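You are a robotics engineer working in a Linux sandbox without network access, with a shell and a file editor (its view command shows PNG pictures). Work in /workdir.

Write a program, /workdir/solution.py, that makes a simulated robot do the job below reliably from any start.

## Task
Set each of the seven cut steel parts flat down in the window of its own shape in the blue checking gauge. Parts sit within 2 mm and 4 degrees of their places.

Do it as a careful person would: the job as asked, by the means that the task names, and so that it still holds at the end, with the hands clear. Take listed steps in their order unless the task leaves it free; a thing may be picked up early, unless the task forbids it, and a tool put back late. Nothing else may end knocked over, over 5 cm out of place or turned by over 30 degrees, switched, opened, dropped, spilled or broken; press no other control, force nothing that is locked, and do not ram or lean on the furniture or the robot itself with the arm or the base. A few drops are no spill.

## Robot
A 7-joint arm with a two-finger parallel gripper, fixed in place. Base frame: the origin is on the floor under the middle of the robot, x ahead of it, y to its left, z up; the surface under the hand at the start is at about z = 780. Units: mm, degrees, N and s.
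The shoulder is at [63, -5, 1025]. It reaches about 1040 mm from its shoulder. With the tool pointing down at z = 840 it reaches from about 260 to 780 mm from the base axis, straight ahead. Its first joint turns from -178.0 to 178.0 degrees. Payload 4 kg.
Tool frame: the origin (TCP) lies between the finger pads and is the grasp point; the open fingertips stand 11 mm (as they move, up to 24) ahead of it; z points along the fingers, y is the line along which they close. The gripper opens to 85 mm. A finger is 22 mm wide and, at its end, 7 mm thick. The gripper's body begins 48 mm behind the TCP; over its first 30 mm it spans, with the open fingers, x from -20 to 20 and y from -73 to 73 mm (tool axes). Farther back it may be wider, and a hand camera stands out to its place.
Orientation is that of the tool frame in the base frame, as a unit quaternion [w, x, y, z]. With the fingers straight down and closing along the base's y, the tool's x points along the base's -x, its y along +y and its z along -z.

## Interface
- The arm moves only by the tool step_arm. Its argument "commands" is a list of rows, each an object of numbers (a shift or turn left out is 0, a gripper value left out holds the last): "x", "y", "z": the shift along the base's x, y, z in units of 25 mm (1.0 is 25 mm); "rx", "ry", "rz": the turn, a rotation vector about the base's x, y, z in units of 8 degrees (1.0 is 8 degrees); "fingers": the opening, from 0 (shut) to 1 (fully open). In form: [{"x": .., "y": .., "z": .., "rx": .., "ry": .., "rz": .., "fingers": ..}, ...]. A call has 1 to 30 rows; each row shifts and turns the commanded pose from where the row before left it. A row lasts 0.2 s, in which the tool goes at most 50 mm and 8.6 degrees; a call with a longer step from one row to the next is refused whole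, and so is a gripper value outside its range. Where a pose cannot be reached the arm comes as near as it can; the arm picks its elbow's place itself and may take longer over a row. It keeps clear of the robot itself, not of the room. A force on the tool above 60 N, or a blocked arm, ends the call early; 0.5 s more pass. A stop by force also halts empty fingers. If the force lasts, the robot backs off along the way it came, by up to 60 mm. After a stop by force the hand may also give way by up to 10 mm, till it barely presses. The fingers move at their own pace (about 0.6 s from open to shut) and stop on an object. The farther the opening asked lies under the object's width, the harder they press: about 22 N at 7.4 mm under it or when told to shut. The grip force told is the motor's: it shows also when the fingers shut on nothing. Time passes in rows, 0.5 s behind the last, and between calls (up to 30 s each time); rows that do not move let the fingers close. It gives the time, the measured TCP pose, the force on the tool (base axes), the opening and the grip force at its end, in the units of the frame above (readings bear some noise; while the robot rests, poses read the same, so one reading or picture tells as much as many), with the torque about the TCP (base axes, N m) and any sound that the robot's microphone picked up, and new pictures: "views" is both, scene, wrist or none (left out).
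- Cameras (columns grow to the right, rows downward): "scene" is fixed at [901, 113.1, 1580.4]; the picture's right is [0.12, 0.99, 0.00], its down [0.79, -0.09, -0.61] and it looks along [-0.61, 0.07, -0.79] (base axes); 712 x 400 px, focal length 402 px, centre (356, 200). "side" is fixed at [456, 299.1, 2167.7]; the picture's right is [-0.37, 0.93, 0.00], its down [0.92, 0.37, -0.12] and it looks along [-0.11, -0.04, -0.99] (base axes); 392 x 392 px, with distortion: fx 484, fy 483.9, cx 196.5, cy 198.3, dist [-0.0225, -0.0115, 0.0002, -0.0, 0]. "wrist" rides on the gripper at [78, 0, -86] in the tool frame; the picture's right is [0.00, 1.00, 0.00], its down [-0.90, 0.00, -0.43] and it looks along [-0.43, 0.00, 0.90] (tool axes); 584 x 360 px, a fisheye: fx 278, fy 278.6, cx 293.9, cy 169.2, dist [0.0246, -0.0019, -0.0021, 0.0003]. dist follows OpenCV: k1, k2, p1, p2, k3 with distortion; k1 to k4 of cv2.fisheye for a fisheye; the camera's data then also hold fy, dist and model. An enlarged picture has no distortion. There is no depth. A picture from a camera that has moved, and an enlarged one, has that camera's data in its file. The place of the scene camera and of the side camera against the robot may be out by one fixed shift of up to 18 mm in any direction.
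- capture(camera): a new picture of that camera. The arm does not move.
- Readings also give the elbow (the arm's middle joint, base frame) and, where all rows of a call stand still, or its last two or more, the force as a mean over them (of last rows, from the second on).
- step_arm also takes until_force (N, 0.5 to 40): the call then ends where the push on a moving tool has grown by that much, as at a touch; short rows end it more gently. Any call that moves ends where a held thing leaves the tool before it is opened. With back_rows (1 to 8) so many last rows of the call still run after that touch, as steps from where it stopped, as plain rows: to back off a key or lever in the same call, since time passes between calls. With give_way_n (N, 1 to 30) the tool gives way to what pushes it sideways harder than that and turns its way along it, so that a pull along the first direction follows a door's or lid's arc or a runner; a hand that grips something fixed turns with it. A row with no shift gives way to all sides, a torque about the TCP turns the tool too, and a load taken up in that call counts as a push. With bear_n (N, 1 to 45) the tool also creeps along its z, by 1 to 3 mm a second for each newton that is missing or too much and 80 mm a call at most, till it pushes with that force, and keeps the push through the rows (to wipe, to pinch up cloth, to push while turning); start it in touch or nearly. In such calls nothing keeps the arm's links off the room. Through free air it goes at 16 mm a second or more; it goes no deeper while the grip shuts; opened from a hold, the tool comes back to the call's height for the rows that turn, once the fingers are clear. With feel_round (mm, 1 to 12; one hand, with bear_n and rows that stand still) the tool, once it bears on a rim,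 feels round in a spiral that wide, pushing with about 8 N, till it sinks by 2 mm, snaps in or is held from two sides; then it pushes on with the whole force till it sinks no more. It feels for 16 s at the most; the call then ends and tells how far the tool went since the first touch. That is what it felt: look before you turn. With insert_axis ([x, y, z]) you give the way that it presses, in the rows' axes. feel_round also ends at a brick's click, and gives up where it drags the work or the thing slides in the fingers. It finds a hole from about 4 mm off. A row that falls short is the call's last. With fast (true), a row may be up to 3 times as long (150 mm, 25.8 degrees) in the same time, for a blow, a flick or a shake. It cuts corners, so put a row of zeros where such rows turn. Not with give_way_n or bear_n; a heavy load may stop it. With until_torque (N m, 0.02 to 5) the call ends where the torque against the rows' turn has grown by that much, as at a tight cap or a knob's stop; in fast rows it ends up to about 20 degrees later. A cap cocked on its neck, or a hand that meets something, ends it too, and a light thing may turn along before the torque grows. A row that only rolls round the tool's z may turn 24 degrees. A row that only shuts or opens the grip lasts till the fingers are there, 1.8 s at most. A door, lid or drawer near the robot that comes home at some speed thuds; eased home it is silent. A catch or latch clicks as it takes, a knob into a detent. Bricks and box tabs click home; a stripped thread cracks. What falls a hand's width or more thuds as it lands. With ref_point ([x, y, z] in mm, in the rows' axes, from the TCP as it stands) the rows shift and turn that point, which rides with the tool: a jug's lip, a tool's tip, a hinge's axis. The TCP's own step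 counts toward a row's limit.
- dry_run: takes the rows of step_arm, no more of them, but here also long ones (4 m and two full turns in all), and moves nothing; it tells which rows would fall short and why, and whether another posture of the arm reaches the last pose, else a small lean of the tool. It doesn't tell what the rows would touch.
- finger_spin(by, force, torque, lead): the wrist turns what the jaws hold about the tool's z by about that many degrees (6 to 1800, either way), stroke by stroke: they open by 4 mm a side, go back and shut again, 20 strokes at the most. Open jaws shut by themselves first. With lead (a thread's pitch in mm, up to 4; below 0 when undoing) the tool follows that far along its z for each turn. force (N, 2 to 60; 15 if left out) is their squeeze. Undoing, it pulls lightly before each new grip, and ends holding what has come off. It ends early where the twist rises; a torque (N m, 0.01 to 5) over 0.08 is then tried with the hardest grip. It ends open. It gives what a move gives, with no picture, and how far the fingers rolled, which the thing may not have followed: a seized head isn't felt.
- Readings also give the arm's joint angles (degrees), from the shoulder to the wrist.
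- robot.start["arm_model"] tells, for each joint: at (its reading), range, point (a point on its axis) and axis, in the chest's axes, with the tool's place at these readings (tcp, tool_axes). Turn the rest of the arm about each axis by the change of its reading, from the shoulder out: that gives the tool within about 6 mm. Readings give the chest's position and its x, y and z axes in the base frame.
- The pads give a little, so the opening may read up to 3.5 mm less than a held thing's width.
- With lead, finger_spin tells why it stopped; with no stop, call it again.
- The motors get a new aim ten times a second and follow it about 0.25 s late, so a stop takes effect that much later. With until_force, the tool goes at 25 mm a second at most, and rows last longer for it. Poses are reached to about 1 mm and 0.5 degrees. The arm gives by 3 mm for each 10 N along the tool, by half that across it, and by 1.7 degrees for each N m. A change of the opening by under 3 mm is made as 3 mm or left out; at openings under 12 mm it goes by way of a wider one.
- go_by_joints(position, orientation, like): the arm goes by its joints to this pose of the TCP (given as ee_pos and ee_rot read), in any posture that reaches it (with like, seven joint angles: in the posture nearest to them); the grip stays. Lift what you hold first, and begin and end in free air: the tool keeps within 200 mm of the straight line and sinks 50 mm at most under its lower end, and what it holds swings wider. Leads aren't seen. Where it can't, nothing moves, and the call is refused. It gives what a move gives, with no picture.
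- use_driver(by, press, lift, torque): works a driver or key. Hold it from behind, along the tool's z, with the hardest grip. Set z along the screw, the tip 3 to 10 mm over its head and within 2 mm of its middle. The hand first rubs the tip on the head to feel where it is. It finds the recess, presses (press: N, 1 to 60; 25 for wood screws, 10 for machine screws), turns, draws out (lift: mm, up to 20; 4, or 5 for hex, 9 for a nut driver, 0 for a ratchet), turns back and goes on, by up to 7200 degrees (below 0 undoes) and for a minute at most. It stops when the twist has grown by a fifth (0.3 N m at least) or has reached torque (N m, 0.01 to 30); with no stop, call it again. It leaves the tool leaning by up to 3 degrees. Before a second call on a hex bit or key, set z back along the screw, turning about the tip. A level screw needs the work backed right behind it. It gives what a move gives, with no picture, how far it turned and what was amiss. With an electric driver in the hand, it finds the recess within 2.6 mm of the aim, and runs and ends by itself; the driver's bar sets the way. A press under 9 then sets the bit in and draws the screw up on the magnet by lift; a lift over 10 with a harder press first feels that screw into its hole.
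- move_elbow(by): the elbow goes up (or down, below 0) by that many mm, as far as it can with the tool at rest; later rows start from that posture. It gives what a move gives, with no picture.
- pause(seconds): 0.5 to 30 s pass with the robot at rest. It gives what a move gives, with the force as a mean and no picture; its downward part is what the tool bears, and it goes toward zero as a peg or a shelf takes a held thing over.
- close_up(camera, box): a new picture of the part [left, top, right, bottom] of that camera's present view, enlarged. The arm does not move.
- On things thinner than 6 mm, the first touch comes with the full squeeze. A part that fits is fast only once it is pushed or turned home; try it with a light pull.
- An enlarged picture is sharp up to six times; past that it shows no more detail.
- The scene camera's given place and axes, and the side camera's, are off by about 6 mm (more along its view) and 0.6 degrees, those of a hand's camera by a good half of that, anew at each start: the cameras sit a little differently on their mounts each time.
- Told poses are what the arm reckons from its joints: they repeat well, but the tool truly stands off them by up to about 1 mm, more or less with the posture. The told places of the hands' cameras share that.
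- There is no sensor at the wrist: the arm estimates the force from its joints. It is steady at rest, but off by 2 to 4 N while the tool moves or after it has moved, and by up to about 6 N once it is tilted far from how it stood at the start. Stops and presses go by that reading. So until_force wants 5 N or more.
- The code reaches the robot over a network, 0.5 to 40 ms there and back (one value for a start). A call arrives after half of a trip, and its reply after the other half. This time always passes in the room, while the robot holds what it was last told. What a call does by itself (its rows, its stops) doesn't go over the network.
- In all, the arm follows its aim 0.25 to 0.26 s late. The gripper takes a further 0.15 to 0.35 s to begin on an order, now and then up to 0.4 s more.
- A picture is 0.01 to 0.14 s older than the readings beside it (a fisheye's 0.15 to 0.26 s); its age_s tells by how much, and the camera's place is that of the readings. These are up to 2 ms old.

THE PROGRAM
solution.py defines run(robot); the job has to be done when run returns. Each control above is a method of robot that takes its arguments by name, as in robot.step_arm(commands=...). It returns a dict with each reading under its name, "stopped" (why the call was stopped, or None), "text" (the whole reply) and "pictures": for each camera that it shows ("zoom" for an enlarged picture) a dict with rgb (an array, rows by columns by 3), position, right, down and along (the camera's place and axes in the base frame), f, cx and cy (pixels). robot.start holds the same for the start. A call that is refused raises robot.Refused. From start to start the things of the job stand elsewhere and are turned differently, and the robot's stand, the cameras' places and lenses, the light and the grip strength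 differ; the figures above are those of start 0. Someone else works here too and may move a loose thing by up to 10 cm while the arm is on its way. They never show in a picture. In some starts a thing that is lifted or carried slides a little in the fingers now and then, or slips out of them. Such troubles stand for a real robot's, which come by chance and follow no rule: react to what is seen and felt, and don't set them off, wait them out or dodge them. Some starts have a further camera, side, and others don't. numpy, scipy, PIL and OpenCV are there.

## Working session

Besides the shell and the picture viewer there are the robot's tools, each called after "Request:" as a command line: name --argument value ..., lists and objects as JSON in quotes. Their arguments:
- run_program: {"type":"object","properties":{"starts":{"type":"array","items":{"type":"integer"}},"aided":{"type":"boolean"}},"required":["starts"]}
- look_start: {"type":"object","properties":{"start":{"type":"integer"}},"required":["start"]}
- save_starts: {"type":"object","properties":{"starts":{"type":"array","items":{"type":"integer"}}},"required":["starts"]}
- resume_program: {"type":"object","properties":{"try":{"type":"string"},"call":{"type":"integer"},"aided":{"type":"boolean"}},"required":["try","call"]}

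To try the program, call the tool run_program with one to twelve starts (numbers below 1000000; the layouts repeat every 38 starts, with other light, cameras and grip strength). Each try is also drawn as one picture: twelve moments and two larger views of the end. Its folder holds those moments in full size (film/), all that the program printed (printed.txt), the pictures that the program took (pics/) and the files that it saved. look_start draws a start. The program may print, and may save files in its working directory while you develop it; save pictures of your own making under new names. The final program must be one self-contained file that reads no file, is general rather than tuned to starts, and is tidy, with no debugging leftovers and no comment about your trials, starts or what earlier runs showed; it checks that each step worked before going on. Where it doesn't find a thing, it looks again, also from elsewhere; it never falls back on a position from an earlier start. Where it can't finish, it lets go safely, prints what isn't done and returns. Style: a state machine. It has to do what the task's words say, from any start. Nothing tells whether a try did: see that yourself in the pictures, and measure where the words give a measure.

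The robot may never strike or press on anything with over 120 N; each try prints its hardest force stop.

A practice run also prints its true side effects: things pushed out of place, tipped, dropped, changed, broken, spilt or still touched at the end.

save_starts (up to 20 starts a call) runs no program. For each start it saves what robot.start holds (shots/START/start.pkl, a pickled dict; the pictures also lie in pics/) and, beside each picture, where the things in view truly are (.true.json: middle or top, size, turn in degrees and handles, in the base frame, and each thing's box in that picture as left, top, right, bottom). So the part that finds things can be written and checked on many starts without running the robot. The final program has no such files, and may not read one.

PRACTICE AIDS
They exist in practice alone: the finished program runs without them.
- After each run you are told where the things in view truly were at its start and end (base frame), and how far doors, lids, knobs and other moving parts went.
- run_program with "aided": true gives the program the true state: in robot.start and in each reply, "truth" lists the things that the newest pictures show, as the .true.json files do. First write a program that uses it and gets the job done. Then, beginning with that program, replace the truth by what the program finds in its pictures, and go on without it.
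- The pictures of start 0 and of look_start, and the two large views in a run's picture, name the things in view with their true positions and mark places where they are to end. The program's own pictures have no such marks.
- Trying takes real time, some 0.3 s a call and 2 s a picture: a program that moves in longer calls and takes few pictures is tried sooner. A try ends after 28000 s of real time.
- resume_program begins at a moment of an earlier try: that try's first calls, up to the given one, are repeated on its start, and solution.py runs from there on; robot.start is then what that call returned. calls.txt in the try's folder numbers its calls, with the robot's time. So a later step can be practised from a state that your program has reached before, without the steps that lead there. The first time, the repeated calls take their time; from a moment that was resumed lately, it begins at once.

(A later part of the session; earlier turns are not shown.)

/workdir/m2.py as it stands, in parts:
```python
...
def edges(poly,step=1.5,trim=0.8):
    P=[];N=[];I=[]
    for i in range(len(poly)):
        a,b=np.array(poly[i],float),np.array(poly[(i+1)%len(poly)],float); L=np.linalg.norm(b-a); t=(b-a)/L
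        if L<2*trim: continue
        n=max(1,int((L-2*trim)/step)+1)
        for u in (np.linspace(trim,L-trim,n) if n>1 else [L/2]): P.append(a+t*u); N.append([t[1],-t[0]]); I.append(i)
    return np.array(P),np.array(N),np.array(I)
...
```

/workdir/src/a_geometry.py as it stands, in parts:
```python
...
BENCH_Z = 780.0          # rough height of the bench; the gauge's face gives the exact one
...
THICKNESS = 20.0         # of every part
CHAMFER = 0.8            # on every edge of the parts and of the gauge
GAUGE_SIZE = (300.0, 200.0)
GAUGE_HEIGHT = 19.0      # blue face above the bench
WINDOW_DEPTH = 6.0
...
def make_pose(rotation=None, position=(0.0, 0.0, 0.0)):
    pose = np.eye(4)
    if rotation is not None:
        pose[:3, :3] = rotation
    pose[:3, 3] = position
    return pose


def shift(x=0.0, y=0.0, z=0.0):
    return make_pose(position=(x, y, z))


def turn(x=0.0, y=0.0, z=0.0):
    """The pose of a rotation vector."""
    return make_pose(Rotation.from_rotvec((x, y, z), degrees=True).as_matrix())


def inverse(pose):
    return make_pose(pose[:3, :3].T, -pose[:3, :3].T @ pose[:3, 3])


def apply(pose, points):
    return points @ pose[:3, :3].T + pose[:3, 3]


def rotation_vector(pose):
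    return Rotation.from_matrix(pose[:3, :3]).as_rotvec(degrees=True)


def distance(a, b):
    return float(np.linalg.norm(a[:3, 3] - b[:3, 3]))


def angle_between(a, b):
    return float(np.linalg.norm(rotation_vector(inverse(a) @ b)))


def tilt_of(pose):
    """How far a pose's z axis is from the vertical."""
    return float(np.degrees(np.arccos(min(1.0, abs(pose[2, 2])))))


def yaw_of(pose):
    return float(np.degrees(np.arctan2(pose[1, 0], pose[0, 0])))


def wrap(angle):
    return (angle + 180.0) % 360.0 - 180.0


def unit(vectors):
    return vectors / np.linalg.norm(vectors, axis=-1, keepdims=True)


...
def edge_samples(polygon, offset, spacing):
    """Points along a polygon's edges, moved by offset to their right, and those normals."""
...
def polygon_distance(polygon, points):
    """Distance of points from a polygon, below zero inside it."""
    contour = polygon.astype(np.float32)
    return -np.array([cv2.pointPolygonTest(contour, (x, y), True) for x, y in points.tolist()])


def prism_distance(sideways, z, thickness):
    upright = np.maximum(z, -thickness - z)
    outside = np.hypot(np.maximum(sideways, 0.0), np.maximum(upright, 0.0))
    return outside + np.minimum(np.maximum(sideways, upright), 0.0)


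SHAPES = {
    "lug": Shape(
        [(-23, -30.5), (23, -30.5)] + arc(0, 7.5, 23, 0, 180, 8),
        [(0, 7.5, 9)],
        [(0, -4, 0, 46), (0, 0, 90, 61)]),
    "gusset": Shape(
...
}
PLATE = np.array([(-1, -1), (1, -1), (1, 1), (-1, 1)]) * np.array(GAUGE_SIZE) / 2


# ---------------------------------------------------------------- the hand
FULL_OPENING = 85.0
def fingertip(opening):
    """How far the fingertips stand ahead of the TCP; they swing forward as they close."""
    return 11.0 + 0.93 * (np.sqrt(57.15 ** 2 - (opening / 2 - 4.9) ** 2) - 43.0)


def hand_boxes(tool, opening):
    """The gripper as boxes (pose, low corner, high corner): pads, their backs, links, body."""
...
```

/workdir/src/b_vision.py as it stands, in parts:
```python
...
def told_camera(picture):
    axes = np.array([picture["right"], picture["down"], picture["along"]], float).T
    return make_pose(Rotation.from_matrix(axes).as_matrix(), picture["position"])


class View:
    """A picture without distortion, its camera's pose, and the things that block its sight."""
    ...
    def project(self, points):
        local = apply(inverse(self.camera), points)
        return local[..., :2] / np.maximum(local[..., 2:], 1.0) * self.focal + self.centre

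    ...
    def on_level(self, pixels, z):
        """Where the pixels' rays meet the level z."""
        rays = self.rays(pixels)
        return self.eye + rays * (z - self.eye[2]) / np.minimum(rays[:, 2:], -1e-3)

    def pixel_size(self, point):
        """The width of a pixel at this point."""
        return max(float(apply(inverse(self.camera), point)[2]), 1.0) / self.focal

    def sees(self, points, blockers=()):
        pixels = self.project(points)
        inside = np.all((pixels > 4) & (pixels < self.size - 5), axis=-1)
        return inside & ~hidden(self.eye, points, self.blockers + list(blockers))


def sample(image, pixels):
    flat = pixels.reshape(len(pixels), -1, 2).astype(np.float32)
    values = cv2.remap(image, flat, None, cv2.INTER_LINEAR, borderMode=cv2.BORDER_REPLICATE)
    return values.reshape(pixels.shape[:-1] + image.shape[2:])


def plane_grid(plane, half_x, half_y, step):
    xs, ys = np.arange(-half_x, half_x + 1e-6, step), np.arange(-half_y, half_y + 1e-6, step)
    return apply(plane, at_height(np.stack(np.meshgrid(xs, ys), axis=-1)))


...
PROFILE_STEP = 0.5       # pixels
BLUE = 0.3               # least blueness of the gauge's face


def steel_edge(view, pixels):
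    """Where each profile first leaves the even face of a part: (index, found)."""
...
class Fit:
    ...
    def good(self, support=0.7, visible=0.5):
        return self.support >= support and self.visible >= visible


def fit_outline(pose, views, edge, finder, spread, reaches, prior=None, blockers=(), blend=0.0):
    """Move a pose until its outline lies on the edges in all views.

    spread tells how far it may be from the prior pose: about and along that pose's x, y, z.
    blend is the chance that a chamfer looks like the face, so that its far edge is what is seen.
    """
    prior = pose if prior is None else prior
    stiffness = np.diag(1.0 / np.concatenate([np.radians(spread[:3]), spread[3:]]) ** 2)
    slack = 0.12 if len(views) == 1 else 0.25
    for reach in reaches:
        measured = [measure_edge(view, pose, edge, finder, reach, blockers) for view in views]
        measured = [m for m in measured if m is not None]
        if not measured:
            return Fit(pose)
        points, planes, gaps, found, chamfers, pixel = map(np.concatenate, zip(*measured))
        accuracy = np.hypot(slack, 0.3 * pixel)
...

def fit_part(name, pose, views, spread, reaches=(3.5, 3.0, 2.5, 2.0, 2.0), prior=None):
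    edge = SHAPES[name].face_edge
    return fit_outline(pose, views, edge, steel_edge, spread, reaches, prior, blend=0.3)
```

View /workdir/v/a.png

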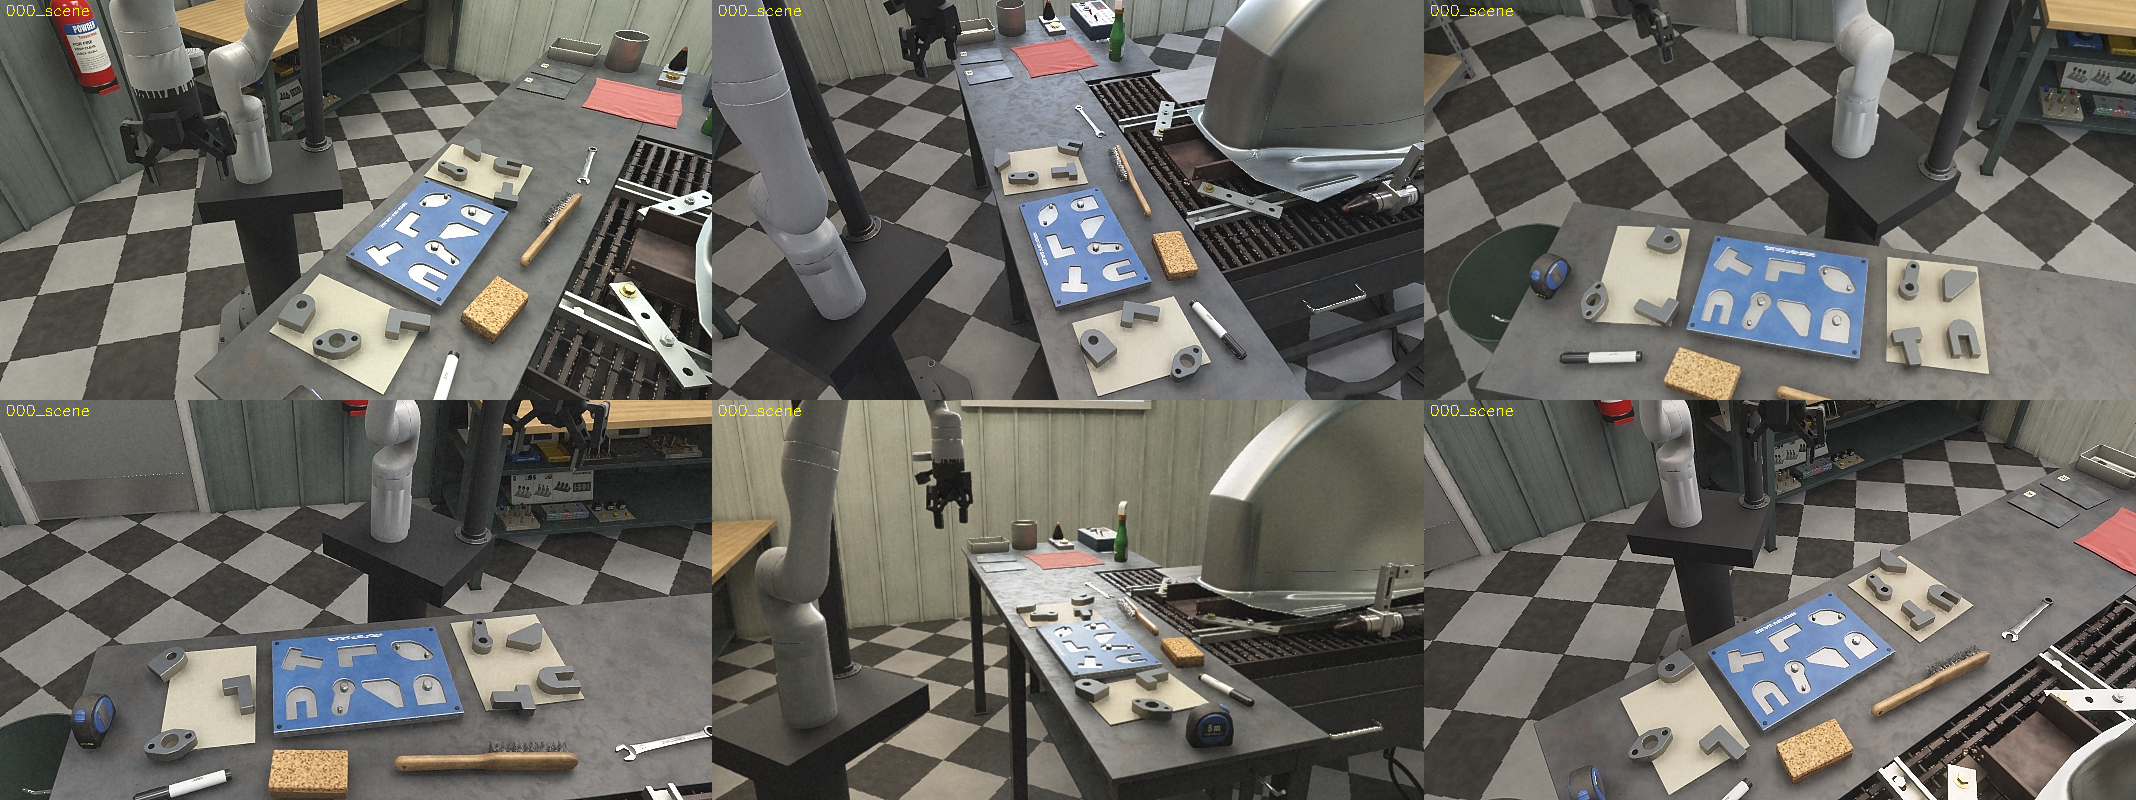

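```bash
cd /workdir && cat > src/c_search.py <<'EOF'
# ---------------------------------------------------------------- searching pictures

MAP_STEP = 1.5           # cell size of an edge map
MAP_BORDER = 30          # cells round the searched area, enough for the largest shape
DIRECTIONS = 12


class EdgeMap:
    """The edges that a view shows on a plane, sorted by direction, to match outlines against."""

    def __init__(self, view, plane, radius):
        self.plane, self.cells = plane, 2 * int(radius / MAP_STEP) + 1
        half = (self.cells // 2 + MAP_BORDER) * MAP_STEP
        grid = plane_grid(plane, half, half, MAP_STEP / 2)
        blur = 0.3 * MAP_STEP / view.pixel_size(plane[:3, 3])
        flat = sample(cv2.GaussianBlur(view.colour, (0, 0), max(blur, 0.6)), view.project(grid))
        dx, dy = (cv2.Sobel(flat, -1, *order) / (4 * MAP_STEP) for order in ((1, 0), (0, 1)))
        xx, xy, yy = (np.sum(product, axis=2) for product in (dx * dx, dx * dy, dy * dy))
        strength = np.sqrt(xx + yy)
        edge = strength ** 2 / (strength ** 2 + (1.0 + 2.0 * np.median(strength)) ** 2)
        coarse = grid[::2, ::2]
        seen = view.sees(coarse.reshape(-1, 3)).reshape(coarse.shape[:2])
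        self.layers = []
        for angle in np.arange(DIRECTIONS) * np.pi / DIRECTIONS:
            c, s = float(np.cos(angle)), float(np.sin(angle))
            aligned = (xx * c * c + 2 * xy * c * s + yy * s * s) / (xx + yy + 1e-6)
            response = edge * np.clip((aligned - 0.75) / 0.15, 0.0, 1.0)
            self.layers.append(maximum_filter(response, 5)[::2, ::2] * seen)
        self.busy = np.ascontiguousarray(edge[::2, ::2])

    def mean_over(self, layers, points):
        """For each place of a pattern, the mean of the layers at its points."""
        total = np.zeros((self.cells, self.cells), np.float32)
        offsets = np.round(points[:, :2] / MAP_STEP).astype(int) + MAP_BORDER
        for layer, (x, y) in zip(layers, offsets.tolist()):
            total += layer[y:y + self.cells, x:x + self.cells]
        return total / len(points)

    def matches(self, edge, inside, count=2):
        """The best places for an outline with an even inside, as (score, pose)."""
        points, normals, inside = edge[0][::3], edge[1][::3], inside[::3]
        yaws, scores = np.arange(0, 360, 5), []
        for yaw in yaws:
            spin = turn(z=yaw)
            across = apply(spin, normals)
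            bins = np.round(np.arctan2(across[:, 1], across[:, 0]) / np.pi * DIRECTIONS)
            layers = [self.layers[int(k) % DIRECTIONS] for k in bins]
            scores.append(self.mean_over(layers, apply(spin, points))
                          - self.mean_over([self.busy] * len(inside), apply(spin, inside)))
        scores = np.array(scores)
        found = []
        for _ in range(count):
            k, row, column = np.unravel_index(np.argmax(scores), scores.shape)
            x, y = (np.array([column, row]) - self.cells // 2) * MAP_STEP
            found.append((float(scores[k, row, column]), self.plane @ shift(x, y) @ turn(z=yaws[k])))
            similar = np.abs(wrap(yaws - yaws[k])) < 25
            scores[similar, max(row - 7, 0):row + 8, max(column - 7, 0):column + 8] = -1.0
        return found


def find_part(name, view, maps, plausible):
    """The best plausible fit of a part among its matches in the edge maps, or None."""
    shape = SHAPES[name]
    matches = [match for edges in maps for match in edges.matches(shape.face_edge, shape.face_inside)]
    fits = []
    for score, pose in sorted(matches, key=lambda match: -match[0])[:8]:
        if score > 0.35:
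            fits.append(fit_part(name, pose, view, (12, 12, 10, 8, 8, 12), WIDE_REACHES))
    fits = [fit for fit in fits if fit.good(0.8, 0.6) and plausible(name, fit.pose)]
    return max(fits, key=lambda fit: fit.support, default=None)


def blue_plate(view, z):
    """The largest blue patch as a rectangle on the level z: (pose, length, width), or None."""
    mask = (cv2.GaussianBlur(view.blue, (0, 0), 1.0) > BLUE) & (view.colour[..., 1] > 12)
    contours, _ = cv2.findContours(mask.astype(np.uint8), cv2.RETR_EXTERNAL, cv2.CHAIN_APPROX_NONE)
    contour = max(contours, key=cv2.contourArea, default=None)
    if contour is None or cv2.contourArea(contour) < 300:
        return None
    outline = view.on_level(contour[:, 0].astype(float), z)[:, :2].astype(np.float32)
    (x, y), (length, width), yaw = cv2.minAreaRect(outline)
    if length < width:
        length, width, yaw = width, length, yaw + 90
    return shift(x, y, z) @ turn(z=yaw), length, width


def calibrate(mount, gauge, sightings):
    """The camera's place on the tool and the level gauge's pose that best explain sightings.

    A sighting is a pose of the tool and the gauge's pose in the camera's frame as seen from it.
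    """
    def unpack(values):
        return (mount @ shift(*values[:3]) @ turn(*values[3:6]),
                shift(*values[6:9]) @ gauge @ turn(z=values[9]))

    def misfit(values):
        new_mount, new_gauge = unpack(values)
        errors = [inverse(new_gauge) @ tool @ new_mount @ seen for tool, seen in sightings]
        return np.concatenate([np.r_[e[:3, 3], 2 * rotation_vector(e)] for e in errors]
                              + [0.05 * values[:3]])

    result = least_squares(misfit, np.zeros(10))
    return (*unpack(result.x), float(np.abs(result.fun).max()))


EOF
cat > src/d_robot.py <<'EOF'
# ---------------------------------------------------------------- the arm and its camera

ROW_TIME, ROW_SHIFT, ROW_TURN, MOST_ROWS = 0.2, 25.0, 8.0, 30
TOUCH_FORCE = 10.0
SHOULDER = np.array([60.0, 0.0, 1025.0])
UPPER_ARM, FOREARM, HAND_LENGTH = 421.0, 314.0, 310.0


def azimuth(point):
    return float(np.degrees(np.arctan2(point[1] - SHOULDER[1], point[0] - SHOULDER[0])))


def twist_of(tool):
    """The tool's heading against the arm's, which is about the angle of the last joint."""
    return wrap(yaw_of(tool) - azimuth(tool[:3, 3]))


def reach_margin(tool):
    """How easily the arm takes this pose with its elbow up; below zero it cannot."""
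    to_wrist = tool[:3, 3] - HAND_LENGTH * tool[:3, 2] - SHOULDER
    span = np.linalg.norm(to_wrist)
    margin = min(UPPER_ARM + FOREARM - 10.0 - span, span - 270.0, np.hypot(*to_wrist[:2]) - 150.0)
    if margin < 0:
        return margin
    line = to_wrist / span
    along = (span ** 2 + UPPER_ARM ** 2 - FOREARM ** 2) / (2 * span)
    up = unit(np.array([0.0, 0.0, 1.0]) - line[2] * line)
    elbow = along * line + np.sqrt(UPPER_ARM ** 2 - along ** 2) * up
    wrist_bend = np.degrees(np.arccos(np.clip(unit(to_wrist - elbow) @ tool[:3, 2], -1, 1)))
    return min(margin, 3.0 * (112.0 - wrist_bend))


def raised(pose, z):
    """The pose, lifted to the height z if it is lower."""
    return shift(z=max(0.0, z - pose[2, 3])) @ pose


class Arm:
    """Moves the tool along straight lines, turning it the way that the last joint allows."""

    def __init__(self, robot):
        self.robot = robot
        self.read(robot.start)
        self.aim = self.pose
        self.free_z = BENCH_Z + 100.0

    def read(self, reply):
        w, x, y, z = reply["ee_rot"]
        self.pose = make_pose(Rotation.from_quat([x, y, z, w]).as_matrix(), reply["ee_pos"])
        self.opening, self.joints = reply["width"], reply["joint angles"]
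        self.stopped = reply.get("stopped")

    def path(self, goals, speed):
        """One pose for each row on the way from the present aim through the goals."""
        poses, start = [self.aim], self.aim
        twist = self.joints[6] + wrap(twist_of(start) - self.joints[6])
        for goal in goals:
            end_twist = twist + wrap(twist_of(goal) - twist)
            if abs(end_twist) > 180 and abs(end_twist - twist) > 10:
                end_twist = wrap(end_twist)
            leans = [turn(z=-yaw_of(pose)) @ make_pose(pose[:3, :3]) for pose in (start, goal)]
            change = rotation_vector(inverse(leans[0]) @ leans[1])
            sweep = abs(end_twist - twist + wrap(azimuth(goal[:3, 3]) - azimuth(start[:3, 3])))
            rows = max(distance(start, goal) / (speed * ROW_TIME),
                       np.hypot(sweep, np.linalg.norm(change)) / (ROW_TURN - 1.0))
            heading = yaw_of(start)
            swing = end_twist - twist + wrap(azimuth(goal[:3, 3]) - azimuth(start[:3, 3]))
            for share in np.linspace(0, 1, int(np.ceil(rows - 1e-3)) + 1)[1:]:
                position = start[:3, 3] + share * (goal[:3, 3] - start[:3, 3])
                poses.append(shift(*position) @ turn(z=heading + share * swing)
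                             @ leans[0] @ turn(*share * change))
            start, twist = goal, end_twist
        return poses

    def move(self, goals, speed=200.0, opening=None, guarded=False, rest=2):
        """Go through the goals; tells whether the last one was reached with no stop."""
        poses = self.path(goals, speed)
        rows = []
        for before, after in zip(poses, poses[1:]):
            step = (after[:3, 3] - before[:3, 3]) / ROW_SHIFT
            spin = rotation_vector(after @ inverse(before)) / ROW_TURN
            rows.append(dict(zip(("x", "y", "z", "rx", "ry", "rz"), np.r_[step, spin].tolist())))
        rows += [{} for _ in range(rest if rows else max(rest, 1))]
        if opening is not None:
            rows[0]["fingers"] = min(1.0, opening / FULL_OPENING)
        options = {"until_force": TOUCH_FORCE} if guarded else {}
        for first in range(0, len(rows), MOST_ROWS):
            self.read(self.robot.step_arm(commands=rows[first:first + MOST_ROWS], **options))
            if self.stopped:
                break
        goal = poses[-1]
        arrived = (not self.stopped and distance(self.pose, goal) < 4.0
                   and angle_between(self.pose, goal) < 3.0)
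        # Taking the aim half way to the measured pose works off the arm's standing error.
        halfway = (goal[:3, 3] + self.pose[:3, 3]) / 2
        self.aim = make_pose(goal[:3, :3], halfway) if arrived else self.pose
        return arrived

    def set_fingers(self, opening):
        self.move([], opening=opening, rest=5)

    def rise(self, height, speed=100.0):
        return self.move([shift(z=height) @ self.aim], speed)

    def travel(self, goal, opening=FULL_OPENING):
        """Take the empty hand to a pose, by way of the free air over the bench."""
        for attempt in range(2):
            far = distance(self.pose, goal) > 60.0 or angle_between(self.pose, goal) > 60.0
            if attempt or (far and abs(self.joints[2]) > 25.0):
                self.right_elbow(goal)
            way = [raised(self.aim, self.free_z), raised(goal, self.free_z), goal]
            if self.move(way, opening=opening, rest=3):
                return True
        return False

    def right_elbow(self, goal):
        """Go over the goal in the arm's plain posture, with the elbow up."""
        high = self.free_z + 55.0
        self.move([raised(self.aim, high)], rest=0)
        over = raised(goal, high)
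        x, y, z, w = Rotation.from_matrix(over[:3, :3]).as_quat().tolist()
        like = [azimuth(over[:3, 3]), 20, 0, 80, 0, 70, float(np.clip(twist_of(over), -170, 170))]
        try:
            self.read(self.robot.go_by_joints(position=over[:3, 3].tolist(),
                                              orientation=[w, x, y, z], like=like))
        except self.robot.Refused:
            return
        self.aim = self.pose


class Eye:
    """The camera on the wrist."""

    CLEAR_SIGHT = 15.0   # a line of sight this far from the tool's axis passes clear of the fingers

    def __init__(self, robot, arm):
        self.robot, self.arm = robot, arm
        self.lens = robot.start["pictures"]["wrist"]
        self.told_mount = inverse(arm.pose) @ told_camera(self.lens)
        self.mount = self.told_mount

    def snap(self, point, radius):
        """An enlarged view of all that lies within radius of a point."""
        local = apply(inverse(self.arm.pose @ self.mount), point)
        aside = max(np.hypot(*local[:2]), 1e-6)
        centre = (np.array([self.lens["cx"], self.lens["cy"]])
                  + self.lens["f"] * np.arctan2(aside, local[2]) * local[:2] / aside)
        size = np.array(np.shape(self.lens["rgb"])[1::-1])
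        half = min(self.lens["f"] * np.arctan2(radius, np.linalg.norm(local)), size.min() / 2)
        centre = np.clip(centre, half, size - half)
        box = np.r_[centre - half, centre + half].tolist()
        picture = self.robot.close_up(camera="wrist", box=box)["pictures"]["zoom"]
        # The picture's axes tell the tool's turn more finely than the arm's rounded reading.
        axes = (told_camera(picture) @ inverse(self.told_mount))[:3, :3]
        tool = make_pose(axes, self.arm.pose[:3, 3])
        return View(picture, tool @ self.mount, tool, self.arm.opening)

    def look(self, point, span, radius, twist=0.0, slant=0.0):
        """View a point from span away, the line of sight slanting outward; None if out of reach."""
        for extra in (0, 8, -8, 16, -16, 24, 32, 40):
            sight = turn(z=azimuth(point)) @ turn(y=-slant - extra) @ turn(z=twist) @ turn(x=180)
            tool = (shift(*point) @ sight @ shift(z=-span) @ turn(y=self.CLEAR_SIGHT)
                    @ shift(*-self.mount[:3, 3]))
            tool = raised(tool, self.arm.free_z)
            if reach_margin(tool) > 8.0:
                return self.snap(point, radius) if self.arm.travel(tool) else None
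        return None


EOF
cat > src/e_grasp.py <<'EOF'
# ---------------------------------------------------------------- planning grasps

GRIP_DEPTH = 11.5        # of the pads' lowest corner, under the part's upper face
PAD_HALF_WIDTH = 11.0
RELEASE_GAP = 4.0        # between pad and part, on letting go
LEANS = (0, 6, -6, 12, -12, 18, -18, 25, -25)


class Grasp:
    """A way to hold a part: the tool's pose in the part's frame, and the fingers' openings."""

    def __init__(self, grip, flip, lean, gap):
        x, y, direction, self.width = grip
        self.key = (grip, flip)
        self.opening = min(self.width + 2 * gap, FULL_OPENING)
        depth = ((GRIP_DEPTH - PAD_HALF_WIDTH * abs(np.sin(np.radians(lean))))
                 / np.cos(np.radians(lean)))
        self.tool = (shift(x, y) @ turn(z=direction + 90 + flip) @ turn(x=180) @ turn(y=lean)
                     @ shift(z=depth - fingertip(self.width)))


def hand_points(tool, opening):
    """Points all over the fingers and under the camera."""
    shares = np.array(list(itertools.product(np.linspace(0, 1, 4), (0, 1), (0.6, 1))))
    boxes = hand_boxes(tool, opening)[1:] + [(tool, (55, -25, -110), (100, 25, -68))]
    return np.vstack([apply(pose, low + shares * np.subtract(high, low))
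                      for pose, low, high in boxes])


class Bench:
    """What is known of the work place: the gauge, its windows, and where the parts are."""

    def __init__(self):
        self.gauge = None
        self.windows = {}    # name: pose in the gauge's frame
        self.parts = {}      # name: pose, as last seen
        self.seated = set()

    @property
    def z(self):
        return self.gauge[2, 3] - GAUGE_HEIGHT

    def seats(self, name, gauge=None):
        """The poses in which a part sits in its window."""
        window = (self.gauge if gauge is None else gauge) @ self.windows[name]
        seat = window @ shift(z=THICKNESS - WINDOW_DEPTH)
        return [seat @ symmetry for symmetry in SHAPES[name].symmetries]

    def nearest_seat(self, name, pose, gauge=None):
        return min(self.seats(name, gauge), key=lambda seat: angle_between(seat, pose))

    def seat_error(self, name, pose, gauge=None):
        """How far a part's corners are, at most, beside and above or below their seated places."""
        corners = SHAPES[name].corners
        error = apply(pose, corners) - apply(self.nearest_seat(name, pose, gauge), corners)
        return np.hypot(error[:, 0], error[:, 1]).max(), np.abs(error[:, 2]).max()

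    def is_seated(self, name, pose):
        """A part can lie this low in the gauge only within the close fit of its window."""
        if name not in self.windows:
            return False
        beside, height = self.seat_error(name, pose)
        return beside < 4.0 and height < 2.8

    def gauge_clearance(self, points):
        local = apply(inverse(self.gauge), points)
        return prism_distance(polygon_distance(PLATE, local[:, :2]), local[:, 2], GAUGE_HEIGHT + 20)

    def plausible(self, name, pose):
        """Whether a part can rest so: on the bench or on something low, and not inside the gauge."""
        corners = apply(pose, SHAPES[name].corners)
        return (-5.0 < corners[:, 2].min() - self.z < 45.0 and tilt_of(pose) < 65.0
                and self.gauge_clearance(corners).min() > -WINDOW_DEPTH - 2.5)

    def clearance(self, name, points):
        """The least distance of points from the bench, the gauge and all parts but one."""
        low = points[points[:, 2] < self.z + 75.0]
        if not len(low):
            return 20.0
        least = min(low[:, 2].min() - self.z + 2.0, self.gauge_clearance(low).min() + 2.0)
        for other, pose in self.parts.items():
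            near = low[np.linalg.norm(low - pose[:3, 3], axis=1) < 55.0]
            if other != name and len(near):
                least = min(least, SHAPES[other].clearance(pose, near).min())
        return least

    def carry_z(self, name):
        """The height at which the underside of a carried part is clear of all others."""
        tops = [apply(pose, SHAPES[other].corners)[:, 2].max()
                for other, pose in self.parts.items() if other != name]
        return max(tops + [self.gauge[2, 3] + THICKNESS - WINDOW_DEPTH]) + 14.0

    def hand_cost(self, name, tool, opening):
        """The cost of a pose of the hand, by its reach and by the room round the fingers."""
        reach = min(reach_margin(tool), reach_margin(raised(tool, self.z + 75.0)))
        if reach < 0:
            return np.inf
        room = self.clearance(name, hand_points(tool, opening))
        if room < 0.5:
            return np.inf
        twist = abs(twist_of(tool))
        return (max(0.0, 20.0 - reach) * 0.4 + max(0.0, 4.5 - room) * 3.0
                + twist / 100.0 + max(0.0, twist - 150.0) * 0.3)

    def plan(self, name, targets, failures):
        """The cheapest way to take a part from where it lies to one of the target poses.

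        Gives (cost, grasp, target), or None. Grasps that have failed before cost more.
        """
        best = None
        for (rank, grip), flip, lean, gap in itertools.product(
                enumerate(SHAPES[name].grips), (0, 180), LEANS, (7.0, 4.0)):
            grasp = Grasp(grip, flip, lean, gap)
            cost = 2.0 * rank + 0.3 * abs(lean) + (7.0 - gap) + 6.0 * failures.count(grasp.key)
            if best and cost >= best[0]:
                continue
            cost += self.hand_cost(name, self.parts[name] @ grasp.tool, grasp.opening)
            for target in targets if cost < np.inf else []:
                total = cost + self.hand_cost(name, target @ grasp.tool,
                                              grasp.width + 2 * RELEASE_GAP)
                if total < (best[0] if best else np.inf):
                    best = total, grasp, target
        return best


EOF
python3 - <<'EOF'
b=open('/workdir/src/b_vision.py').read()
b=b.replace('''def fit_part(name, pose, views, spread, reaches=(3.5, 3.0, 2.5, 2.0, 2.0), prior=None):
    edge = SHAPES[name].face_edge
    return fit_outline(pose, views, edge, steel_edge, spread, reaches, prior, blend=0.3)
''','''def fit_part(name, pose, view, spread, reaches=NEAR_REACHES):
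    return fit_outline(pose, [view], SHAPES[name].face_edge, steel_edge, spread, reaches, blend=0.3)
''')
b=b.replace('''BLUE = 0.3               # least blueness of the gauge's face
''','''BLUE = 0.3               # least blueness of the gauge's face
NEAR_REACHES = (3.5, 3.0, 2.5, 2.0, 2.0, 2.0)   # how far each round of a fit looks for edges
WIDE_REACHES = (4.5, 4.0, 3.5) + NEAR_REACHES
''')
b=b.replace("def fit_outline(pose, views, edge, finder, spread, reaches, prior=None, blockers=(), blend=0.0):","def fit_outline(pose, views, edge, finder, spread, reaches, blockers=(), blend=0.0):")
b=b.replace("    prior = pose if prior is None else prior\n","    prior = pose\n")
b=b.replace("spread tells how far it may be from the prior pose: about and along that pose's x, y, z.","spread tells how far the pose may be out: about and along its x, y and z.")
open('/workdir/src/b_vision.py','w').write(b)
a=open('/workdir/src/a_geometry.py').read()
a=a.replace('''PLATE = np.array([(-1, -1), (1, -1), (1, 1), (-1, 1)]) * np.array(GAUGE_SIZE) / 2
''','''PLATE = np.array([(-1, -1), (1, -1), (1, 1), (-1, 1)]) * np.array(GAUGE_SIZE) / 2
PLATE_EDGE = edge_samples(PLATE, -CHAMFER, 3.0)
''')
open('/workdir/src/a_geometry.py','w').write(a)
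EOF
```

```text
(no output)
```

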